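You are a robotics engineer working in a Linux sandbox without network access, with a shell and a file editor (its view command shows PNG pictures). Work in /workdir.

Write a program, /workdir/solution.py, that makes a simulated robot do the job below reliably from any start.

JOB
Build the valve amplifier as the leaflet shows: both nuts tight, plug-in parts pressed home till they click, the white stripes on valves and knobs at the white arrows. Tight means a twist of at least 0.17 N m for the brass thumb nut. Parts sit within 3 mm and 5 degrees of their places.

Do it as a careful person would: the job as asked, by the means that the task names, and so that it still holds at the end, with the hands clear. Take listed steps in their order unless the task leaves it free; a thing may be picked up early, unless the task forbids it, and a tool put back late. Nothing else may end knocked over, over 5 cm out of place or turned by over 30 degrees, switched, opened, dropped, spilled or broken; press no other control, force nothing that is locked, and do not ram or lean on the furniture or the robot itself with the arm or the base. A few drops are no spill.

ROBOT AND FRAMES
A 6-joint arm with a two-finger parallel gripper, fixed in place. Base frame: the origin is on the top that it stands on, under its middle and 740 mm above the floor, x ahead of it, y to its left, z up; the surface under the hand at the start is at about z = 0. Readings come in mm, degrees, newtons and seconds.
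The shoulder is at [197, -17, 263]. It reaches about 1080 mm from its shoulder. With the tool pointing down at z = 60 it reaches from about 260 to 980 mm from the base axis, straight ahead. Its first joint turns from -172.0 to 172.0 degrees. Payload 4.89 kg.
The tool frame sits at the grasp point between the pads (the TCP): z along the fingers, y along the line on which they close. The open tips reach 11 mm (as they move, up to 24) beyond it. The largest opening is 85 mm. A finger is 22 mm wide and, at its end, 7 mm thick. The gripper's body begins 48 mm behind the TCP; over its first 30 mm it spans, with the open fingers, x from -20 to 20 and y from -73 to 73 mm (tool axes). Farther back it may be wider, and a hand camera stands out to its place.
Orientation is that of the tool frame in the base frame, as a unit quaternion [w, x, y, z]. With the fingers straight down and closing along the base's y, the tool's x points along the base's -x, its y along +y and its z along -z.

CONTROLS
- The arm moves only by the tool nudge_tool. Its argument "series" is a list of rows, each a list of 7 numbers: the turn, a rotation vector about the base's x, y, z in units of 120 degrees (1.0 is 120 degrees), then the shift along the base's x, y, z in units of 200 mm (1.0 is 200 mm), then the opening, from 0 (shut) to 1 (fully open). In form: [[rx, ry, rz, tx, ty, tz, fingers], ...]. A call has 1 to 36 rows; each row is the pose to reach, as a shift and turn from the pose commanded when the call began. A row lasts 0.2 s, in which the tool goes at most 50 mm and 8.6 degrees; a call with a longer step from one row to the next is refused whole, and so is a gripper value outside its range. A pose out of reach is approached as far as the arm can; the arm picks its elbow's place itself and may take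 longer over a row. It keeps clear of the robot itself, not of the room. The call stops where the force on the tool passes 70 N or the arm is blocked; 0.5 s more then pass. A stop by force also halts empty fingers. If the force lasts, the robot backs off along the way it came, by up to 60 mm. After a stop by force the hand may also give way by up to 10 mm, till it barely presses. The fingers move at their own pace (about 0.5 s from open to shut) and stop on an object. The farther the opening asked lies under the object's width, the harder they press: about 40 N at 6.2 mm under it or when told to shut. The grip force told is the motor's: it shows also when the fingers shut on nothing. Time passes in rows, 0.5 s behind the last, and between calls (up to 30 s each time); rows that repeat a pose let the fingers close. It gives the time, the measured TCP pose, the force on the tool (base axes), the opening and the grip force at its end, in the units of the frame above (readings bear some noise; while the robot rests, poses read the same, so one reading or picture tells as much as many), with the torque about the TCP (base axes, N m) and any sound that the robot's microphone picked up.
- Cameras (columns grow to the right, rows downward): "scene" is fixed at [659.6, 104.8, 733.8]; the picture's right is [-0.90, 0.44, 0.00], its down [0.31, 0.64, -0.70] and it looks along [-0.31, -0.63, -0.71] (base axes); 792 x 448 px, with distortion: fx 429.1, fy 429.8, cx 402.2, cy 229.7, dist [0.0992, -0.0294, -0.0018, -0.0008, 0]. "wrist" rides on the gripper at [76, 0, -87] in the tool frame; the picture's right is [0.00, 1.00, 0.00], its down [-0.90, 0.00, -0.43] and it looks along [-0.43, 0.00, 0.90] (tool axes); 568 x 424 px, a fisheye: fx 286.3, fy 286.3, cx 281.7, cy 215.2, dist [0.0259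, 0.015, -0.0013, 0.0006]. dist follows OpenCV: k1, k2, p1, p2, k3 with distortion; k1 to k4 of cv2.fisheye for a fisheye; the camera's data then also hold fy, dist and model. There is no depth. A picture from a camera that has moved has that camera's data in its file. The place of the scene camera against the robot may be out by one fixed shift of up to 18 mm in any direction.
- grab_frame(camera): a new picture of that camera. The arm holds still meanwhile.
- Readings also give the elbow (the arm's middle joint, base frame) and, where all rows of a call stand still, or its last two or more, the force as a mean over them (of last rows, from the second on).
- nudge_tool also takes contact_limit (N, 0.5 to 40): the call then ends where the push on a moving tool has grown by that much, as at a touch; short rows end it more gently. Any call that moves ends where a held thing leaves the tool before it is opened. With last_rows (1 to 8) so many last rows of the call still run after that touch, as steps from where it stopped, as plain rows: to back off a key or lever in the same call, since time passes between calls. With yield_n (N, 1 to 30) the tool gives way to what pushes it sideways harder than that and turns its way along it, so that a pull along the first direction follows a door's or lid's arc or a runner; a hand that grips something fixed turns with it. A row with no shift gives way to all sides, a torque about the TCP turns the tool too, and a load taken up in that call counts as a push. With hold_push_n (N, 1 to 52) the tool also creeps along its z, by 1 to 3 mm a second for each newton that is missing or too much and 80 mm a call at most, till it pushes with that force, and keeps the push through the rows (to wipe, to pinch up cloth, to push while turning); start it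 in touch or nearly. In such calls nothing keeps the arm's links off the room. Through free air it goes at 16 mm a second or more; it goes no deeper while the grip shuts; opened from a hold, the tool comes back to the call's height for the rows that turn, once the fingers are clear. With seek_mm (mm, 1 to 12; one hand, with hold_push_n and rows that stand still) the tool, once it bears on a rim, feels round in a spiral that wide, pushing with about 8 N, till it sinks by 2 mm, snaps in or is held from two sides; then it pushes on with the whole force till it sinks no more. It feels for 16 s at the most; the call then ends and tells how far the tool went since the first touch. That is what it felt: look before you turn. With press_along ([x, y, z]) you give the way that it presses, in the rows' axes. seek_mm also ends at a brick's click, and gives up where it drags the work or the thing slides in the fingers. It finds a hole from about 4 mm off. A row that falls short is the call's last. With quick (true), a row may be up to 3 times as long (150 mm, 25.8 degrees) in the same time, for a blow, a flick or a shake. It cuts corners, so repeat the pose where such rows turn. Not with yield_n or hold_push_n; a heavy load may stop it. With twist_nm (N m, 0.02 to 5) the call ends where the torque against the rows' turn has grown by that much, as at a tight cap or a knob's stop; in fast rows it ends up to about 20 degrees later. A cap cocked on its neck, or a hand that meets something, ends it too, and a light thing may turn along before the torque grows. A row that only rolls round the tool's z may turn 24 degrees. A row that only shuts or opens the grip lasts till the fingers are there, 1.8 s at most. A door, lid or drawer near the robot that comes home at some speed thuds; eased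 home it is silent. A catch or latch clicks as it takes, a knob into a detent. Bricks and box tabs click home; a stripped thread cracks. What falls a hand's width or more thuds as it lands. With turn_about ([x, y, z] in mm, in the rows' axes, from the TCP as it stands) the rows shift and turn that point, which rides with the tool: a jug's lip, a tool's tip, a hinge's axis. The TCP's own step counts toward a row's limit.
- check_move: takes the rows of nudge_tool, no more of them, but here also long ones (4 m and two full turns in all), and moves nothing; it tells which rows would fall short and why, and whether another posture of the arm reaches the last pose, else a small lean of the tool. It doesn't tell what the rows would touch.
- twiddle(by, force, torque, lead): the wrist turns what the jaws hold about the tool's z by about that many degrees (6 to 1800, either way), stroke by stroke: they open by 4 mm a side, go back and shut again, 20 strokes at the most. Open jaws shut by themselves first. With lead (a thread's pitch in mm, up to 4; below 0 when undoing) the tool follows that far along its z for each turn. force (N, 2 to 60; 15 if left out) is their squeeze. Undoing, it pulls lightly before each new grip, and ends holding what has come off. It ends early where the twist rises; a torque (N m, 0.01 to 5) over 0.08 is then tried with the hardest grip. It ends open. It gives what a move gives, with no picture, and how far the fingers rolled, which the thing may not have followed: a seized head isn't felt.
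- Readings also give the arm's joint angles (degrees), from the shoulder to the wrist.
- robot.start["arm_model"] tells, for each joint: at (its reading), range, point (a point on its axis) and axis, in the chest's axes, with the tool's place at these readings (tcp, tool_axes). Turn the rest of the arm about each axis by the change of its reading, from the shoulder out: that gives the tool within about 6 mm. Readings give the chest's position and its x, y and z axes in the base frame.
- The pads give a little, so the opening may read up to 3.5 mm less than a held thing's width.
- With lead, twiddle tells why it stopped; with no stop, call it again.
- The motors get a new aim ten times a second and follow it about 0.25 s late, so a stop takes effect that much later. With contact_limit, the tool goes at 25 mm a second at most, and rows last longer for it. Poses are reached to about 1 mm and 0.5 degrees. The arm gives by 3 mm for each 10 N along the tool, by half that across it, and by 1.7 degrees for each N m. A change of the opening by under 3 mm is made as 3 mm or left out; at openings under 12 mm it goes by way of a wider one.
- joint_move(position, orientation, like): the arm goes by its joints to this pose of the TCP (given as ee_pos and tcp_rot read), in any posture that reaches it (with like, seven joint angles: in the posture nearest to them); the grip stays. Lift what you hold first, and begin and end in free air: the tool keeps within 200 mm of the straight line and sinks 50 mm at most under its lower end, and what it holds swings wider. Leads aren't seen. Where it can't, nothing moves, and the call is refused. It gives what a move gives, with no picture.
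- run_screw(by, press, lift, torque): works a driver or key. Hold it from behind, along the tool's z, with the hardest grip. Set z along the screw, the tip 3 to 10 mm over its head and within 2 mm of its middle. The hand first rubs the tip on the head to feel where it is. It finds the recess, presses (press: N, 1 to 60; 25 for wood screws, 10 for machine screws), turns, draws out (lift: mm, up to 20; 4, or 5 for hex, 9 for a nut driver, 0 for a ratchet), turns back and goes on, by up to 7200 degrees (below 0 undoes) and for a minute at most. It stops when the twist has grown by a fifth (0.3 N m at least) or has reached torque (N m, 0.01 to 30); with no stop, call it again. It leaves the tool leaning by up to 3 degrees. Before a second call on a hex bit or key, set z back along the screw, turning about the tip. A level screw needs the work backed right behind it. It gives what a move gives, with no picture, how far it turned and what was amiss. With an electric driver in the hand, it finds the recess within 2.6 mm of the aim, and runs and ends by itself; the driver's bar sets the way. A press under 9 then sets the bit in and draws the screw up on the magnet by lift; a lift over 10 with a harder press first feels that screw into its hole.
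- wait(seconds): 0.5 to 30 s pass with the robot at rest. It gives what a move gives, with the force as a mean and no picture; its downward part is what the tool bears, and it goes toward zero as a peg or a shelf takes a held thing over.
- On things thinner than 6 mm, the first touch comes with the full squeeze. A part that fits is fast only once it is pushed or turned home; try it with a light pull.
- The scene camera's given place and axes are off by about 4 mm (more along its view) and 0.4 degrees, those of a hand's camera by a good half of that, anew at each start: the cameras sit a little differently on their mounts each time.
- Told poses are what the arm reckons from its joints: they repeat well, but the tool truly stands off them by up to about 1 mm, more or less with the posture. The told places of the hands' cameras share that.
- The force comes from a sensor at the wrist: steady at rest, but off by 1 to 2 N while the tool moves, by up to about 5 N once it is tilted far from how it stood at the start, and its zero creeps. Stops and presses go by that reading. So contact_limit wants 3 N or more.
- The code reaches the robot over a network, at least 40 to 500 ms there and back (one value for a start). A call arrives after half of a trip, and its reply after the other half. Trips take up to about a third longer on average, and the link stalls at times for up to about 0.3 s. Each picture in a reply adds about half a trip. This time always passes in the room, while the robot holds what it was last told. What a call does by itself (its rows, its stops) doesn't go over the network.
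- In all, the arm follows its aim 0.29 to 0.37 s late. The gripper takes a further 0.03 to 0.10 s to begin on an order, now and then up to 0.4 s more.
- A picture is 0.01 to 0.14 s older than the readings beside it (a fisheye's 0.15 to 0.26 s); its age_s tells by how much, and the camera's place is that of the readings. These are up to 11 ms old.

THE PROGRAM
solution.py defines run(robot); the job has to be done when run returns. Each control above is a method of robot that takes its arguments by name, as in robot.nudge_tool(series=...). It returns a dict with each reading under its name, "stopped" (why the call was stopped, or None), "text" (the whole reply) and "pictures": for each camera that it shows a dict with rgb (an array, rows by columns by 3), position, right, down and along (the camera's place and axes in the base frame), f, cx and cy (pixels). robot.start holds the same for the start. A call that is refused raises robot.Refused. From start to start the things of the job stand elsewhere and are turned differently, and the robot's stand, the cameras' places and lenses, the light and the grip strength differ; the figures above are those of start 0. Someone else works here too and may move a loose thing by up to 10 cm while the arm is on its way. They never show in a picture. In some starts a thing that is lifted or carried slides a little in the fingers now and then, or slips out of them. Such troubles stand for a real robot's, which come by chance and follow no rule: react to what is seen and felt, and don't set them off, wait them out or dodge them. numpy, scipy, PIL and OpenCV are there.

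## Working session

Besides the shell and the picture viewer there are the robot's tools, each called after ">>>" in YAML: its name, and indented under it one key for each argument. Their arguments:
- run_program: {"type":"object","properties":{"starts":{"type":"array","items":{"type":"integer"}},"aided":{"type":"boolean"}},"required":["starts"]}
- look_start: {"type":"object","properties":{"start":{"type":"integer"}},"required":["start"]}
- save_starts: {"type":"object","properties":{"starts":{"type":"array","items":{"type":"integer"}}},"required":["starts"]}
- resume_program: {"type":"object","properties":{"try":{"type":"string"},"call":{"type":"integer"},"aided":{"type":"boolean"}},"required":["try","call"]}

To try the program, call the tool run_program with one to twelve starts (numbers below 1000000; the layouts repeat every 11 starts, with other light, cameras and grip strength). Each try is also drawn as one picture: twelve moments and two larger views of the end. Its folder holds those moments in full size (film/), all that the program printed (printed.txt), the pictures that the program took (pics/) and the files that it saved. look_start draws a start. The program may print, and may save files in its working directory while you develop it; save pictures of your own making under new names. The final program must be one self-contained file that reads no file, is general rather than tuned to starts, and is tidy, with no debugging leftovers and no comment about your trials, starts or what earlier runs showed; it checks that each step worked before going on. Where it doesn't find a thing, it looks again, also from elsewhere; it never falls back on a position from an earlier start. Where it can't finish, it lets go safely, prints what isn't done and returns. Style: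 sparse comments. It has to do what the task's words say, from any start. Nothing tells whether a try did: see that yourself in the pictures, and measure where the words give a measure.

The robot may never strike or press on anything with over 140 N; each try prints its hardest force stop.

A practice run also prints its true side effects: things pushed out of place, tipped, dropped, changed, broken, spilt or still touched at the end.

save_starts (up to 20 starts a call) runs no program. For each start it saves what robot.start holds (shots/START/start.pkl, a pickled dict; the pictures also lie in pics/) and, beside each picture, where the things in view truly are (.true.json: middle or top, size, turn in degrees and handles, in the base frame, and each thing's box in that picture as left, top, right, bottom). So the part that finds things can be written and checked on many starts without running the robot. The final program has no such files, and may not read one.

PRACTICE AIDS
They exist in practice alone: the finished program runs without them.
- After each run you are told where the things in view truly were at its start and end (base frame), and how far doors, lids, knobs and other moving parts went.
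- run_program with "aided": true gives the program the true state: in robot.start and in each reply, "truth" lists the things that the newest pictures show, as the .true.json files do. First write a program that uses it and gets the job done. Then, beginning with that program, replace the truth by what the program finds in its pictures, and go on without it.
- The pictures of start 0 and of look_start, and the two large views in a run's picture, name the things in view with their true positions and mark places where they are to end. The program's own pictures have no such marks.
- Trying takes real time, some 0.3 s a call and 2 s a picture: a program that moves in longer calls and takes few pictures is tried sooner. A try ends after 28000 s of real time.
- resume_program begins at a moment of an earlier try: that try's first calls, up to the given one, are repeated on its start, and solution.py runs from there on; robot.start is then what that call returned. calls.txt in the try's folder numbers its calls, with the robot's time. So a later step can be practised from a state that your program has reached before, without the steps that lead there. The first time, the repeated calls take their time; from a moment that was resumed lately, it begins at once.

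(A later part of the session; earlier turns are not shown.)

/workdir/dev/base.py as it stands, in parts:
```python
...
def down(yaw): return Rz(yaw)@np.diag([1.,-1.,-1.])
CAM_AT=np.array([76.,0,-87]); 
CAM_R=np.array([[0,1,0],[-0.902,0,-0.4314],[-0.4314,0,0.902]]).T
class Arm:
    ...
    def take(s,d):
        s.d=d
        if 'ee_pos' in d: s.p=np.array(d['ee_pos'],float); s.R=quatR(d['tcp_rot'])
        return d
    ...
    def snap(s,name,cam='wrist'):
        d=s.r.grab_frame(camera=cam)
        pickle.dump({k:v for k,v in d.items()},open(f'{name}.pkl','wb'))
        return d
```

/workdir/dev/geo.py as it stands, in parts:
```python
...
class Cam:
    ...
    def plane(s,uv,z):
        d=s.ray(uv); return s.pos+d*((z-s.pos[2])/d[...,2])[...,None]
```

View /tmp/w.png

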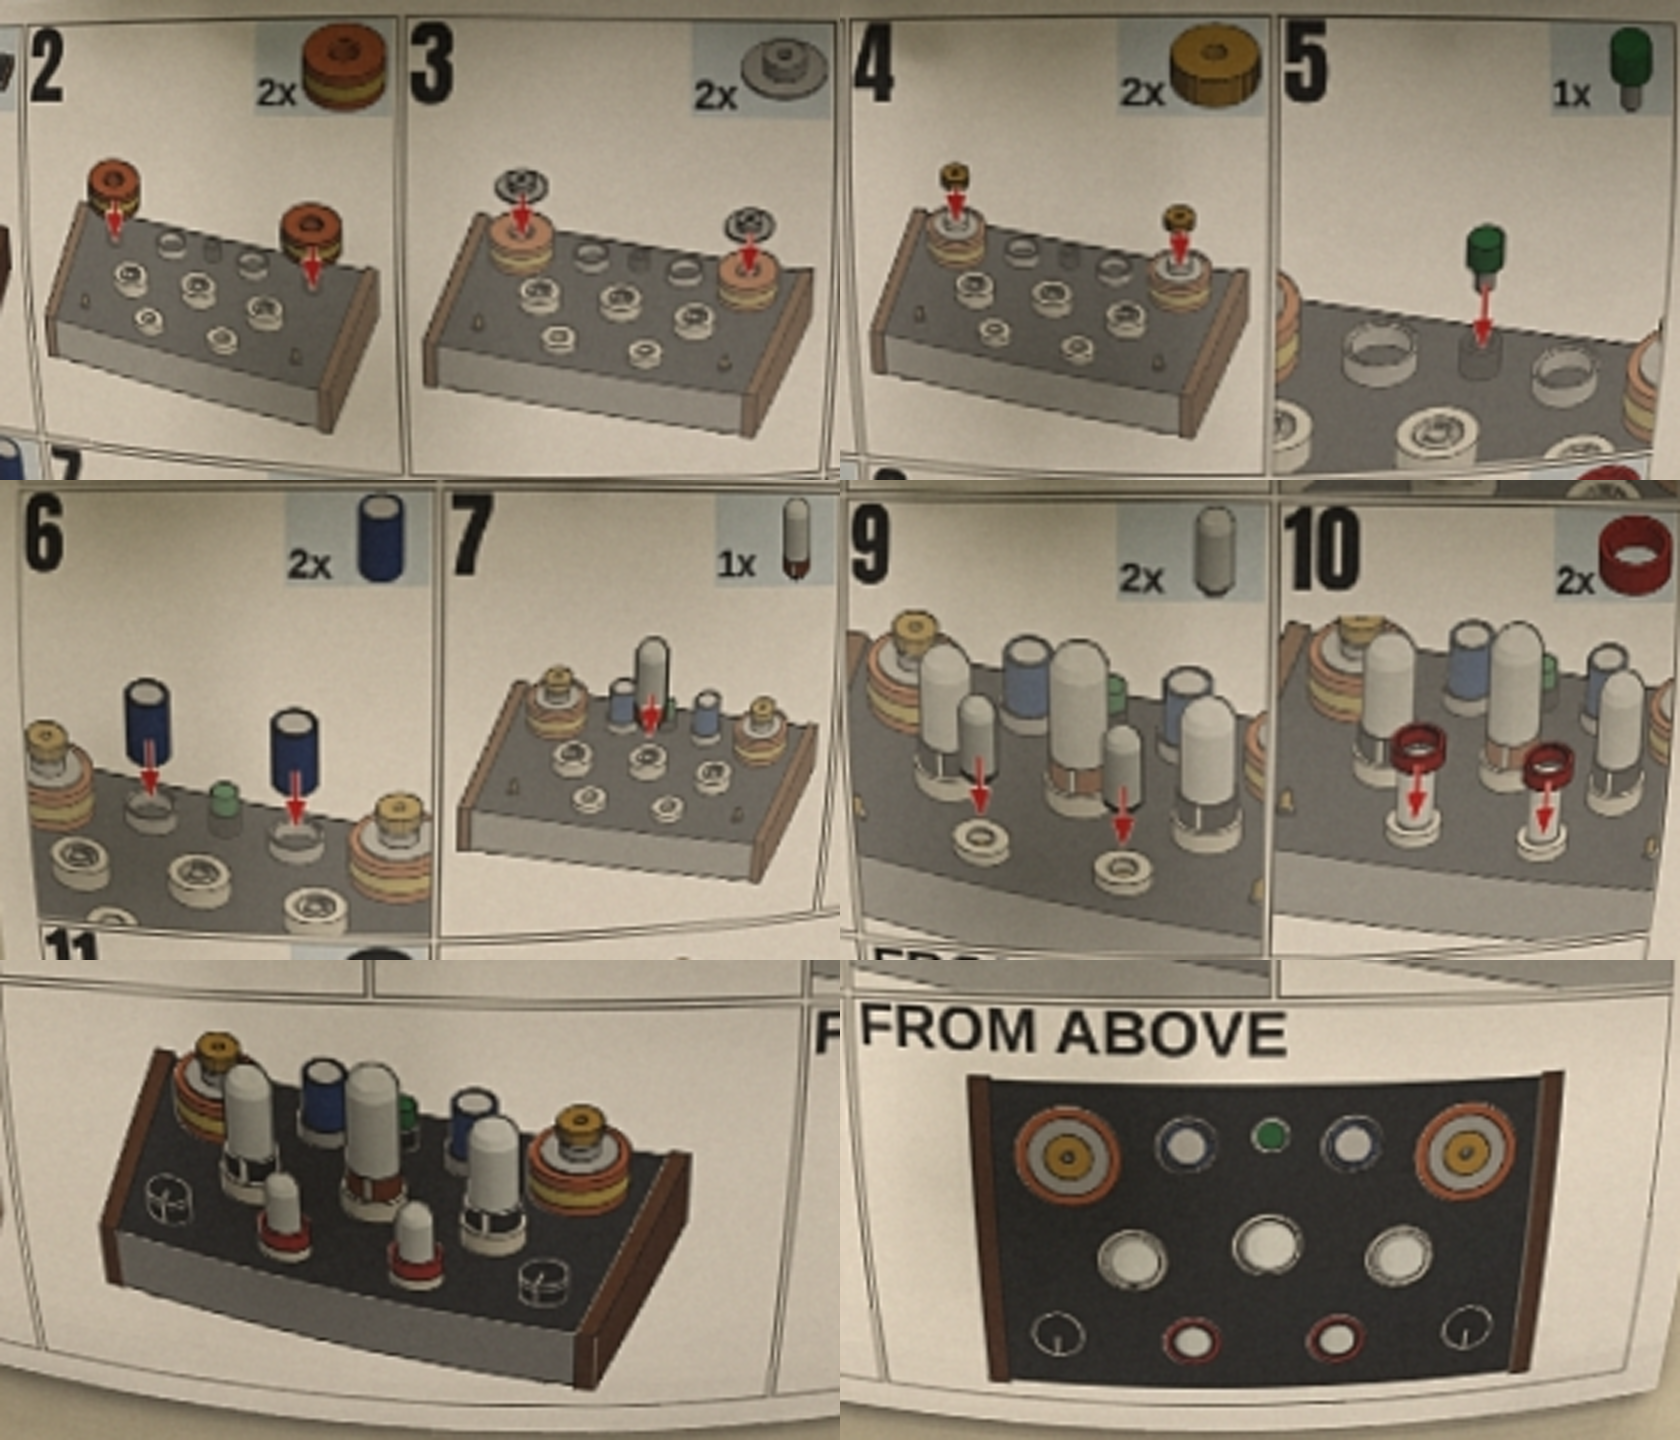

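```bash
cd /workdir/dev; cat >> base.py <<'E'
def yaw_of(R): return np.degrees(np.arctan2(R[1,0],R[0,0]))
def wrap(a): return (a+180)%360-180
def q1_of(p):
    return np.degrees(np.arctan2(p[1],p[0])-np.arcsin(np.clip(187/max(np.hypot(p[0],p[1]),190),-1,1)))
def pose(yaw,tilt=0):
    return down(yaw)@Rot.from_euler('y',tilt,degrees=True).as_matrix()
def fly(a,p,yaw,tilt=0,grip=None):
    # turn the way the last joint allows
    if grip is not None: a.grip=grip
    y0=np.degrees(np.arctan2(a.R[0,1],-a.R[1,1])); t0=np.degrees(np.arcsin(np.clip(a.R[2,0],-1,1)))
    y0=q1_of(a.p)+(y0-q1_of(a.p))%360; y1=q1_of(p)+(yaw-q1_of(p))%360
    p=np.array(p,float); n=int(max(1,np.ceil(np.linalg.norm(p-a.p)/45),np.ceil(np.hypot(y1-y0,tilt-t0)/8.0)))
    P=[(a.p+(p-a.p)*k/n,pose(y0+(y1-y0)*k/n,t0+(tilt-t0)*k/n)) for k in range(1,n+1)]
    P.append(P[-1])
    while P:
        m=len(P) if len(P)<=21 else 18
        rows=[[float(x) for x in (*(Rot.from_matrix(R@a.R.T).as_rotvec(degrees=True)/120),*((q-a.p)/200),a.grip)] for q,R in P[:m]]
        d=a.take(a.r.nudge_tool(series=rows)); 
        if d['stopped']: print('stopped',d['text']); return d
        a.p,a.R=P[m-1]; P=P[m:]
    return d
def view(a,name,t,yaw,tilt,dist,off=0):
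    R=pose(yaw,tilt); al=R@CAM_R@np.array([0,np.sin(np.radians(off)),np.cos(np.radians(off))]); p=np.array(t)-al*dist-R@CAM_AT
    d=fly(a,p,yaw,tilt); 
    print(name,p.round(0),d['ee_pos'],d['joint angles'],round(q1_of(p),1))
    return a.snap(name)
E
cat > t2.py <<'E'
def run(robot):
    a=Arm(robot)
    print(robot.start['truth'][:3])
    c=np.array([371,-625,50.])
    for k,(yaw,tilt,dist) in enumerate([(93,25,260),(183,25,260),(3,25,260),(93,0,260),(183,0,260),(3,0,260),(243,0,260)]):
        view(a,f'c{k}',c,yaw,tilt,dist,-10)
    k=0
    for (u,v) in [(-90,-45),(0,-45),(90,-45),(90,45),(0,45),(-90,45)]:
        view(a,f'd{k}',c+[u,v,0],93,20,165,-5); k+=1
    fly(a,a.p+[0,0,60],93,0)
    for name,t,h in [('tr',(89,-858),14),('cap',(367,-868),23),('nut',(429,-784),7),('pl',(112,-644),6),('fuse',(33,-430),15),('ring',(493,-166),6),('knob',(351,-237),9)]:
        yaw=q1_of(t)+180
        if name=='fuse': yaw=20
        fly(a,[*a.p[:2],170],yaw_of(a.R)); fly(a,[*t,170],yaw)
        fly(a,[*t,h*2+30],yaw); a.snap(name+'0')
        fly(a,[*t,max(h,18)],yaw); a.snap(name+'1')
    fly(a,[*a.p[:2],170],yaw_of(a.R))
    for name,t,h,yaw in [('pw',(297,-472),92,100),('pwb',(297,-472),92,190),('pwc',(297,-472),92,10),('drv',(255,-265),70,90),('rect',(187,-195),115,0),('rectb',(187,-195),115,270)]:
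        fly(a,[*a.p[:2],170],yaw_of(a.R)); fly(a,[*t,170],yaw)
        view(a,name,[*t,h/2],yaw,-15,175,0)
E
cat geo.py base.py t2.py > ../solution.py
python3 - <<'E'
import sys; sys.path.insert(0,'/workdir/dev')
from geo import *
import pickle
d=pickle.load(open('/workdir/shots/0/start.pkl','rb'))
c=Cam(d['pictures']['wrist']); print(c.plane((358,87),25))
c=Cam(d['pictures']['scene']); print(c.plane((280+1112/4,20+1160/4),25))
E
```

```text
[  49.93368538 -442.22967793   25.        ]
[ 179.60721962 -193.77682511   25.        ]
```

```bash
cd /workdir/dev; sed -i 's/(33,-430)/(50,-442)/' t2.py; cat geo.py base.py t2.py > ../solution.py
```

```text
(no output)
```

>>> run_program:
  starts: [0]
  aided: true

```text
start 0: the program ran to its end; ended at 155 s after 98 calls; force stops 0; side effects: none; picture: runs/004_start0/film.png
truly, at the start (base frame, mm): amplifier chassis middle [371.0, -625.0, 52.0], turned -177.0 degrees; ring transformer middle [190.0, -965.0, 14.0], turned -25.0 degrees; clamp plate middle [140.0, -522.0, 6.0], turned -172.0 degrees; ring transformer middle [89.0, -858.0, 14.0], turned -10.0 degrees; clamp plate middle [112.0, -644.0, 6.0], turned -136.0 degrees; red damper ring middle [493.0, -166.0, 6.0], turned -84.0 degrees; red damper ring middle [221.0, -481.0, 6.0], turned 99.0 degrees; brass thumb nut middle [429.0, -784.0, 7.0], turned -50.0 degrees; brass thumb nut middle [238.0, -785.0, 7.0], turned -158.0 degrees; power valve middle [297.0, -472.0, 46.0], turned 20.0 degrees; driver valve middle [255.0, -374.0, 29.0], turned 103.0 degrees; blue capacitor middle [367.0, -868.0, 23.0], turned -78.0 degrees; black knob middle [351.0, -237.0, 9.0], turned 80.0 degrees; power valve middle [209.0, -422.0, 46.0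], turned -73.0 degrees; driver valve middle [255.0, -265.0, 42.0], turned 90.0 degrees; blue capacitor middle [219.0, -876.0, 23.0], turned -107.0 degrees
truly, at the end (base frame, mm): amplifier chassis middle [371.0, -625.0, 52.0], turned -177.0 degrees; ring transformer middle [190.0, -965.0, 14.0], turned -25.0 degrees; clamp plate middle [140.0, -522.0, 6.0], turned -172.0 degrees; ring transformer middle [165.0, -900.0, 14.0], turned -11.0 degrees; clamp plate middle [112.0, -644.0, 6.0], turned -136.0 degrees; red damper ring middle [493.0, -166.0, 6.0], turned -84.0 degrees; red damper ring middle [221.0, -481.0, 6.0], turned 99.0 degrees; brass thumb nut middle [429.0, -784.0, 7.0], turned -50.0 degrees; brass thumb nut middle [238.0, -785.0, 7.0], turned -158.0 degrees; power valve middle [297.0, -472.0, 46.0], turned 20.0 degrees; driver valve middle [255.0, -374.0, 29.0], turned 103.0 degrees; blue capacitor middle [367.0, -868.0, 23.0], turned -78.0 degrees; black knob middle [351.0, -237.0, 9.0], turned 80.0 degrees; power valve middle [209.0, -422.0, 46.0], turned -73.0 degrees; driver valve middle [255.0, -265.0, 42.0], turned 90.0 degrees; blue capacitor middle [219.0, -876.0, 23.0], turned -107.0 degrees
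[{'name': 'amplifier chassis', 'centre': [371.0, -625.0, 52.0], 'size': [314.0, 190.0, 103.0], 'yaw': -177.0, 'tilt': 0, 'foot_top_z': [0.0, 103.0]}, {'name': 'ring transformer', 'centre': [190.0, -965.0, 14.0], 'size': [54.0, 54.0, 28.0], 'yaw': -25.0, 'tilt': 0, 'foot_top_z': [0.0, 28.0]}, {'name': 'clamp plate', 'centre': [140.0, -522.0, 6.0], 'size': [41.0, 41.0, 11.0], 'yaw': -172.0, 'tilt': 0, 'foot_top_z': [0.0, 11.0]}]
c0 [ 375. -700.  195.] [374.9, -699.0, 195.1] [-77.2, 60.5, 0.0, 31.9, 67.7, 85.8, 9.1] -75.4
c1 [ 446. -621.  195.] [446.0, -620.6, 195.8] [-61.4, 45.9, 0.0, 62.6, 96.8, 112.5, -62.1] -68.5
c2 [ 296. -629.  195.] [296.1, -628.7, 195.9] [-90.1, 29.2, 0.0, 94.3, 122.0, 64.7, 86.3] -80.4
c3 [ 371. -631.  213.] [371.4, -631.3, 213.5] [-74.7, 33.4, 0.0, 81.0, 114.5, 90.1, 12.2] -74.3
c4 [ 377. -625.  213.] [377.6, -624.4, 213.1] [-74.1, 33.0, 0.0, 81.7, 114.7, 90.0, -77.2] -73.7
c5 [ 365. -625.  213.] [365.2, -625.0, 213.2] [-75.1, 32.4, 0.0, 82.7, 115.1, 90.0, 101.9] -74.7
c6 [ 374. -619.  213.] [373.9, -619.3, 214.0] [-74.2, 32.3, 0.0, 82.9, 115.0, 90.1, -137.2] -73.9
d0 [ 283. -710.  107.] [282.5, -710.2, 107.0] [-83.4, 55.6, 0.0, 54.5, 90.2, 88.6, 3.3] -82.4
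d1 [ 373. -710.  107.] [373.2, -709.6, 107.7] [-77.2, 60.5, 0.0, 44.8, 85.7, 86.6, 9.1] -75.8
d2 [ 463. -710.  107.] [463.2, -709.0, 107.5] [-71.5, 68.8, 0.0, 28.3, 78.0, 84.7, 14.6] -69.6
d3 [ 463. -620.  107.] [463.0, -619.6, 107.6] [-69.4, 53.6, 0.0, 58.5, 93.2, 84.0, 16.5] -67.2
d4 [ 373. -620.  107.] [373.1, -619.9, 107.3] [-75.7, 48.0, 0.0, 69.1, 97.6, 86.1, 10.6] -73.9
d5 [ 283. -620.  107.] [283.7, -619.5, 107.8] [-82.5, 43.9, 0.0, 76.7, 100.6, 88.4, 4.3] -81.4
pw [ 294. -454.  115.] [283.2, -451.7, 167.2] [-79.1, 10.9, 0.0, 130.3, 156.5, 90.2, 1.3] -77.3
pwb [ 279. -475.  115.] [268.2, -472.3, 167.1] [-88.7, 14.0, 0.0, 119.6, 131.3, 74.8, -98.3] -79.4
pwc [ 315. -469.  115.] [304.0, -466.5, 167.0] [-70.2, 19.0, 0.0, 112.4, 128.9, 105.0, 100.7] -75.5
drv [ 255. -247.  104.] [244.1, -244.2, 156.0] [-75.7, -16.5, 0.0, 158.1, 156.5, 93.7, 14.3] -75.9
rect [ 205. -195.  126.] [193.7, -192.3, 178.6] [-73.4, -24.3, 0.0, 150.2, 121.1, 104.6, 108.0] -85.0
rectb [ 187. -213.  126.] [173.6, -205.6, 189.4] [-94.9, -27.3, 0.0, 146.9, 108.0, 90.7, 175.3] -90.0
```

```bash
cd /workdir; cat > dev/mont.py <<'E'
import sys,pickle,cv2,numpy as np
def load(f):
    d=pickle.load(open(f,'rb')); p=d['pictures']; return list(p.values())[0]
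def mont(ims,cols,out='/tmp/w.png',s=1):
    ims=[cv2.resize(i,None,fx=s,fy=s,interpolation=cv2.INTER_CUBIC) if s!=1 else i for i in ims]
    h=max(i.shape[0] for i in ims); w=max(i.shape[1] for i in ims)
    ims=[cv2.copyMakeBorder(i if i.ndim==3 else np.dstack([i]*3),0,h-i.shape[0],0,w-i.shape[1],cv2.BORDER_CONSTANT) for i in ims]
    while len(ims)%cols: ims.append(ims[0]*0)
    cv2.imwrite(out,np.vstack([np.hstack(ims[k:k+cols]) for k in range(0,len(ims),cols)])[...,::-1])
if __name__=='__main__':
    d=sys.argv[1]; cols=int(sys.argv[2]); s=float(sys.argv[3])
    mont([load(f'{d}/{n}.pkl')['rgb'] for n in sys.argv[4:]],cols,s=s)
E
python3 dev/mont.py runs/004_start0 2 1.5 c3 d0 d1 d2 d3 d4; cp /tmp/w.png /tmp/w1.png; python3 dev/mont.py runs/004_start0 3 1 tr0 cap0 nut0 pl0 fuse0 ring0 knob0 nut1 pl1 fuse1 ring1 knob1
```

```text
(no output)
```

View /tmp/w1.png

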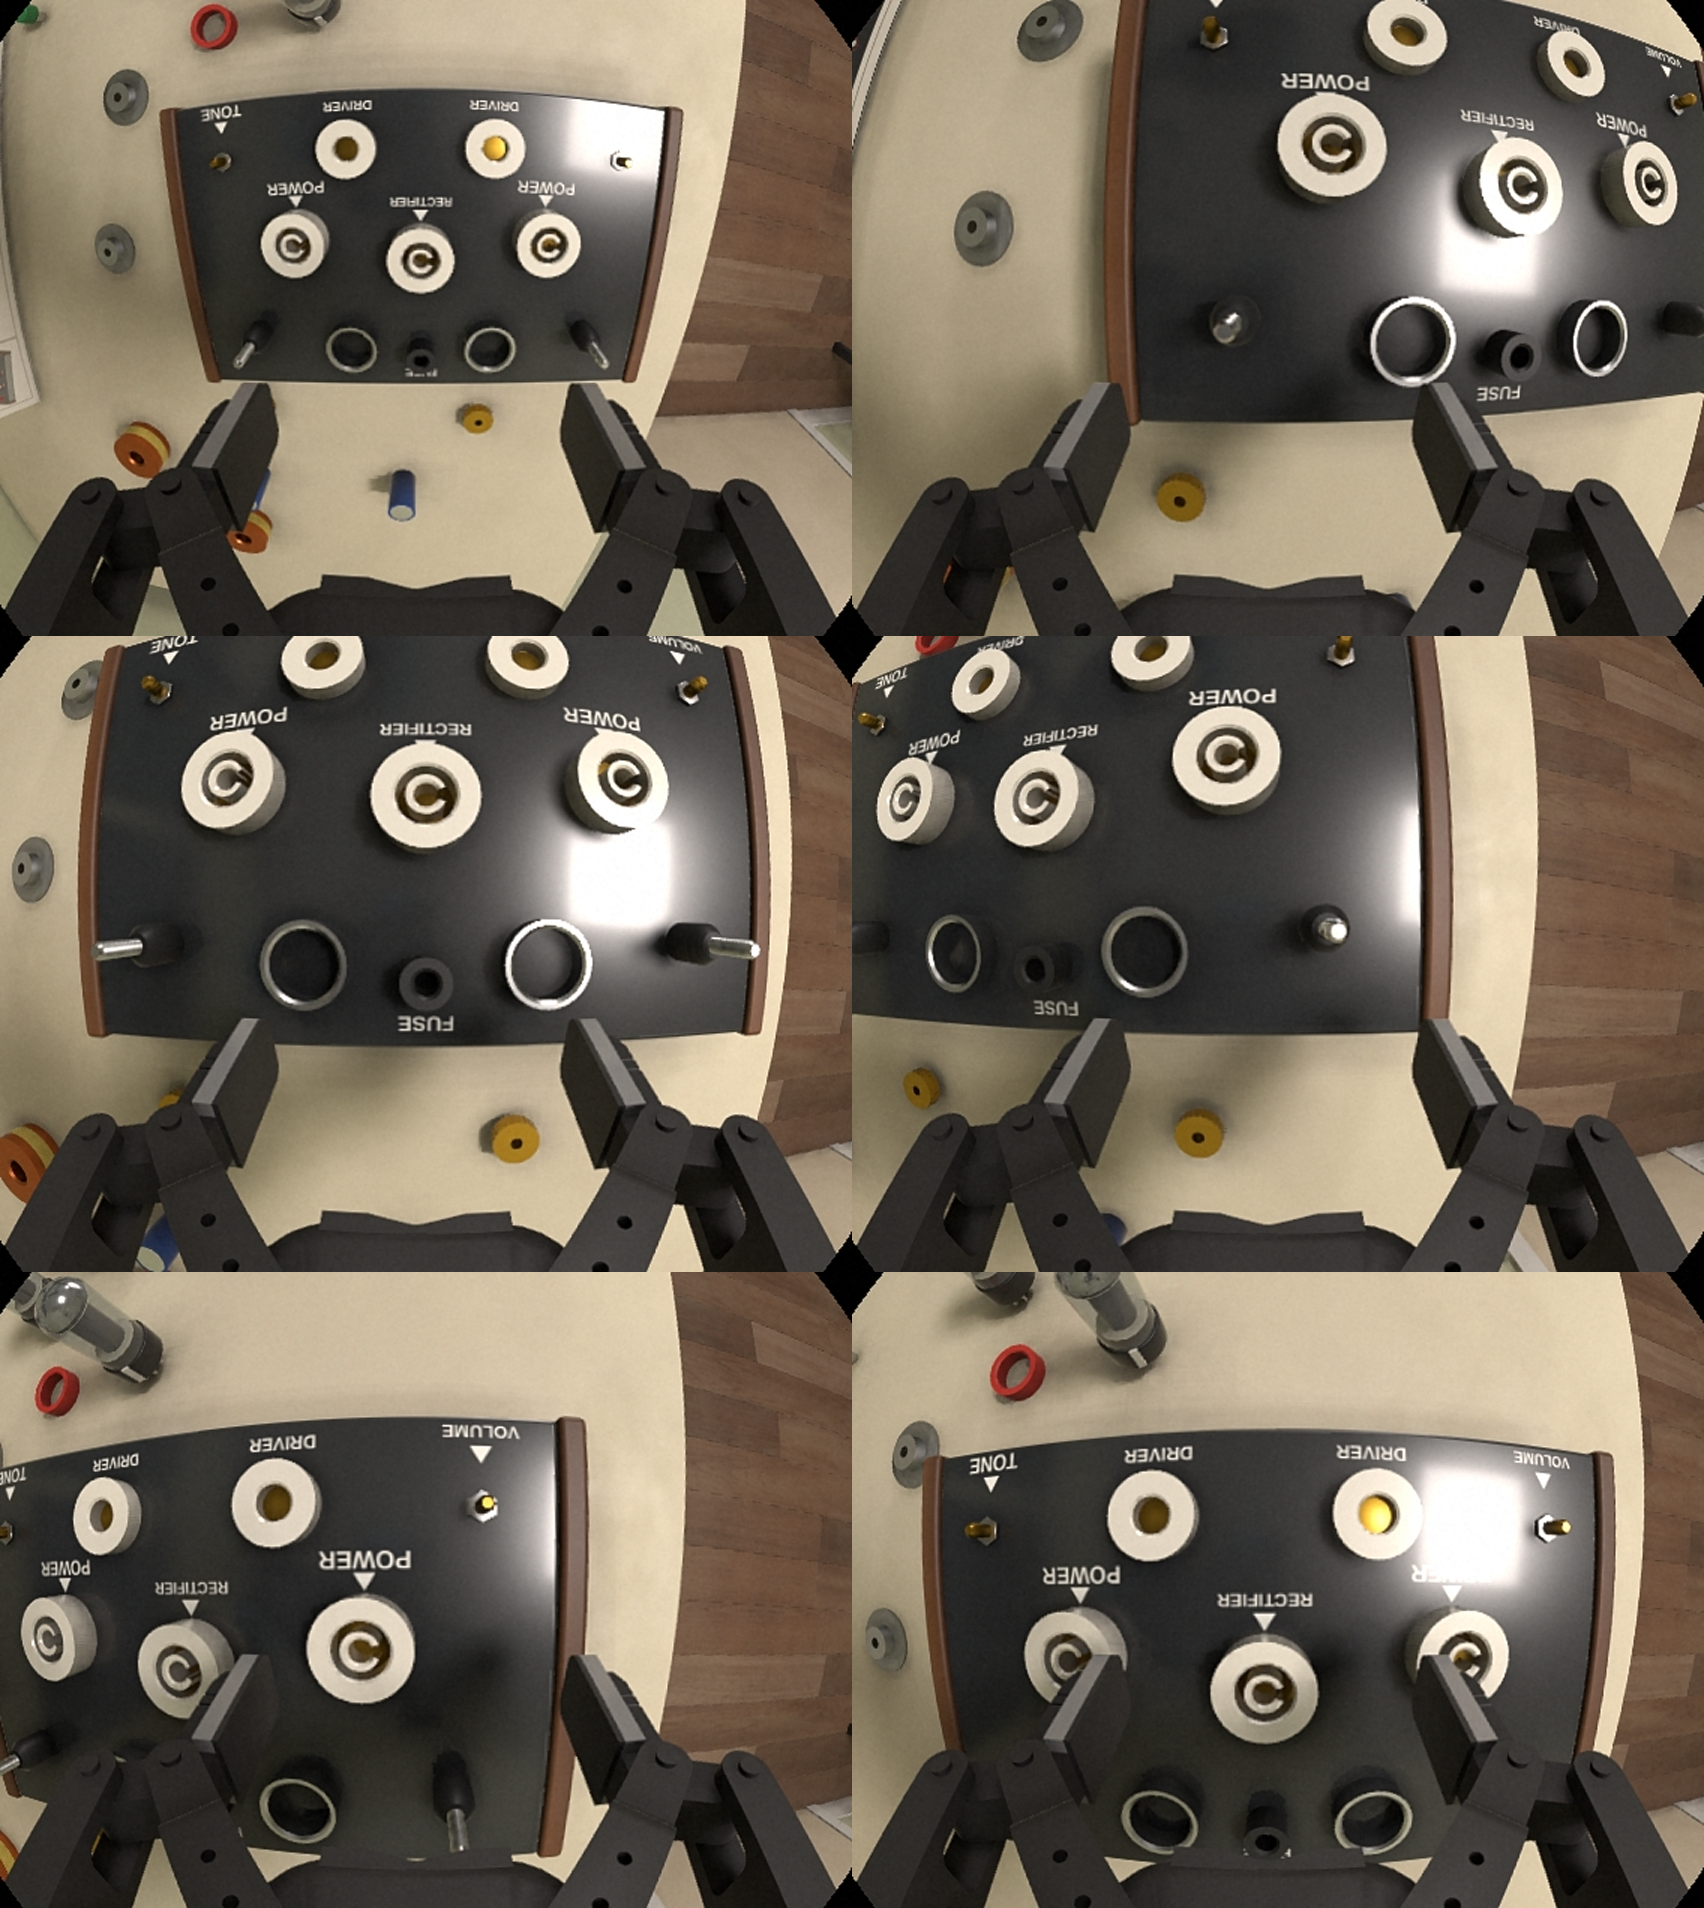

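View /tmp/w.png

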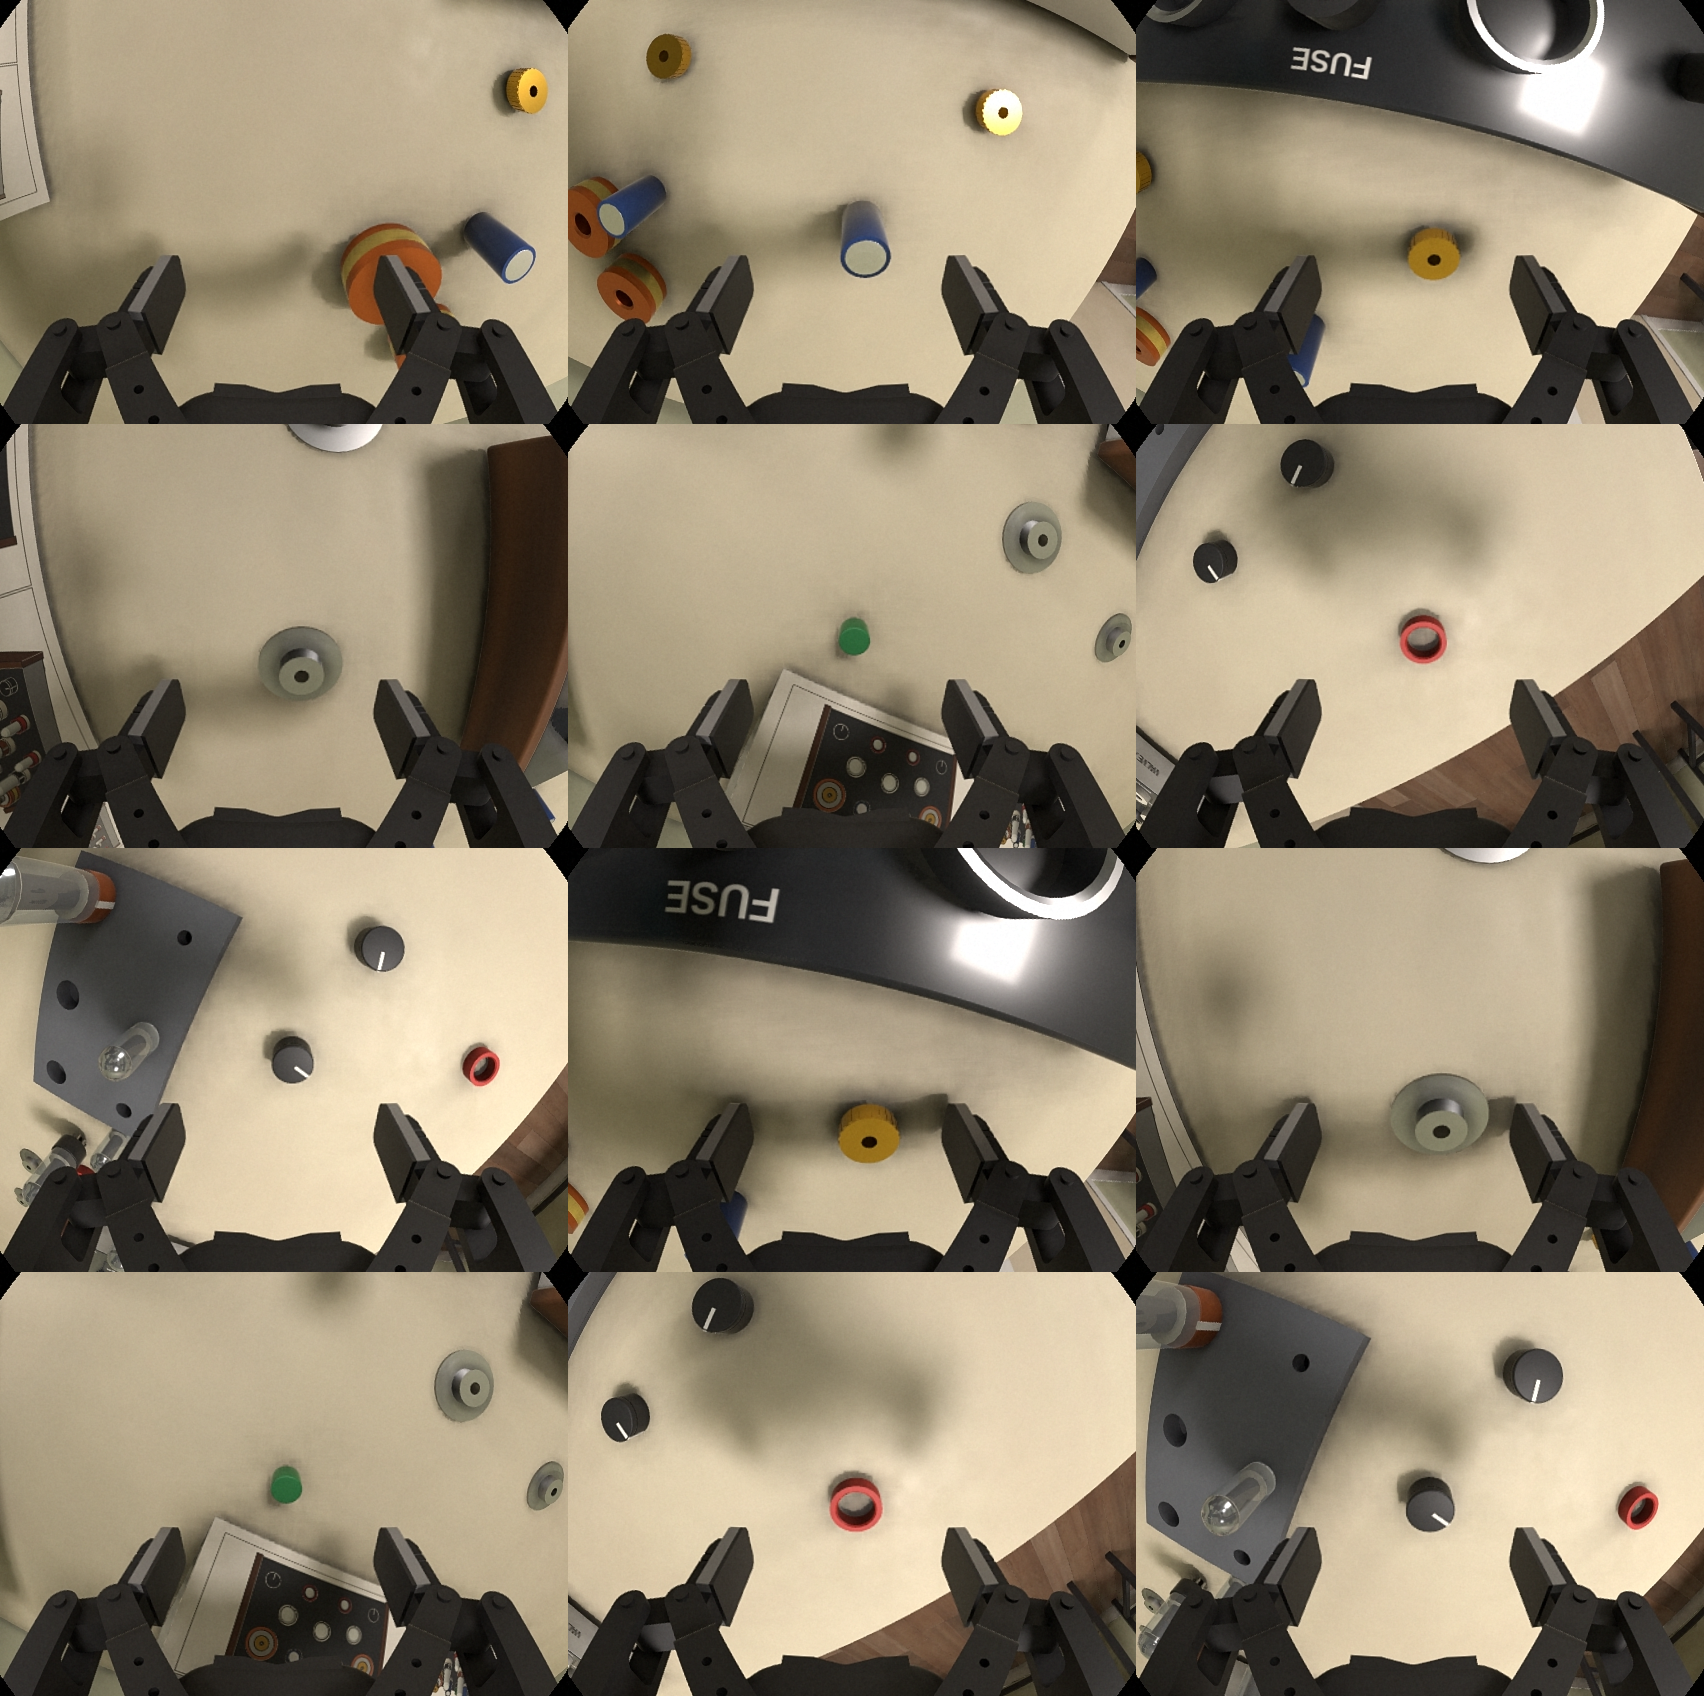

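```bash
cd /workdir; python3 dev/mont.py runs/004_start0 2 1.5 pw pwb pwc drv rect rectb; python3 - <<'E'
import sys; sys.path.insert(0,'/workdir/dev')
from mont import *
from geo import *
CAM_AT=np.array([76.,0,-87]); 
CAM_R=np.array([[0,1,0],[-0.902,0,-0.4314],[-0.4314,0,0.902]]).T
for n in 'c0 c3 d5 tr0 tr1 cap0 cap1 nut0 nut1 pl0 pl1 fuse0 fuse1 ring0 ring1 knob0 knob1'.split():
    p=load(f'runs/004_start0/{n}.pkl'); c=Cam(p); R=c.R@CAM_R.T
    print(n,(c.pos-R@CAM_AT).round(1),R[:,2].round(3),np.degrees(np.arctan2(R[1,0],R[0,0])).round(1))
E
cat runs/004_start0/calls.txt | sed -n 25,70p | tr '\n' ';'
```

```text
c0 [ 375.3 -699.   196.4] [-0.02   0.422 -0.906] 93.0
c3 [ 371.9 -631.1  215. ] [ 0. -0. -1.] 93.1
d5 [ 284.1 -619.5  109. ] [-0.018  0.343 -0.939] 93.1
tr0 [  89.  -857.2   59.3] [-0.002  0.003 -1.   ] 83.4
tr1 [  89.1 -857.7   19.4] [-0.002  0.003 -1.   ] 83.4
cap0 [ 357.  -865.1   76.9] [ 0.004 -0.004 -1.   ] 101.0
cap1 [ 357.2 -865.1   23.8] [ 0.004 -0.004 -1.   ] 101.0
nut0 [ 418.4 -781.5   45.2] [ 0.003 -0.002 -1.   ] 106.1
nut1 [ 418.5 -781.5   19.4] [ 0.003 -0.001 -1.   ] 106.1
pl0 [ 101.7 -641.2   43.2] [ 0.004 -0.008 -1.   ] 82.7
pl1 [ 101.7 -641.3   18.9] [ 0.004 -0.008 -1.   ] 82.7
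fuse0 [  39.5 -439.1   71.8] [-0.002 -0.006 -1.   ] 19.6
fuse1 [  39.5 -439.1   71.9] [-0.002 -0.006 -1.   ] 19.6
ring0 [ 482.8 -163.4   95.9] [ 0.004 -0.003 -1.   ] 139.8
ring1 [ 482.7 -163.3   71.8] [ 0.004 -0.003 -1.   ] 139.8
knob0 [ 340.1 -233.9  102. ] [ 0.003 -0.003 -1.   ] 119.2
knob1 [ 340.6 -234.    71.9] [ 0.003 -0.003 -1.   ] 119.2
25 48.5 s grab_frame;26 50.1 s nudge_tool;27 50.3 s grab_frame;28 52.0 s nudge_tool;29 52.2 s grab_frame;30 54.0 s nudge_tool;31 55.3 s nudge_tool;32 57.8 s nudge_tool;33 59.5 s nudge_tool;34 59.7 s grab_frame;35 61.1 s nudge_tool;36 61.4 s grab_frame;37 63.4 s nudge_tool;38 65.9 s nudge_tool;39 67.6 s nudge_tool;40 67.8 s grab_frame;41 69.5 s nudge_tool;42 69.7 s grab_frame;43 71.7 s nudge_tool;44 73.6 s nudge_tool;45 75.3 s nudge_tool;46 75.5 s grab_frame;47 76.9 s nudge_tool;48 77.2 s grab_frame;49 79.2 s nudge_tool;50 81.9 s nudge_tool;51 83.6 s nudge_tool;52 83.8 s grab_frame;53 85.3 s nudge_tool;54 85.5 s grab_frame;55 87.5 s nudge_tool;56 90.2 s nudge_tool;57 91.7 s nudge_tool;58 92.0 s grab_frame;59 93.2 s nudge_tool;60 93.4 s grab_frame;61 95.4 s nudge_tool;62 99.7 s nudge_tool;63 101.4 s nudge_tool;64 101.7 s grab_frame;65 103.1 s nudge_tool;66 103.3 s grab_frame;67 105.3 s nudge_tool;68 107.2 s nudge_tool;69 108.9 s nudge_tool;70 109.1 s grab_frame;
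```

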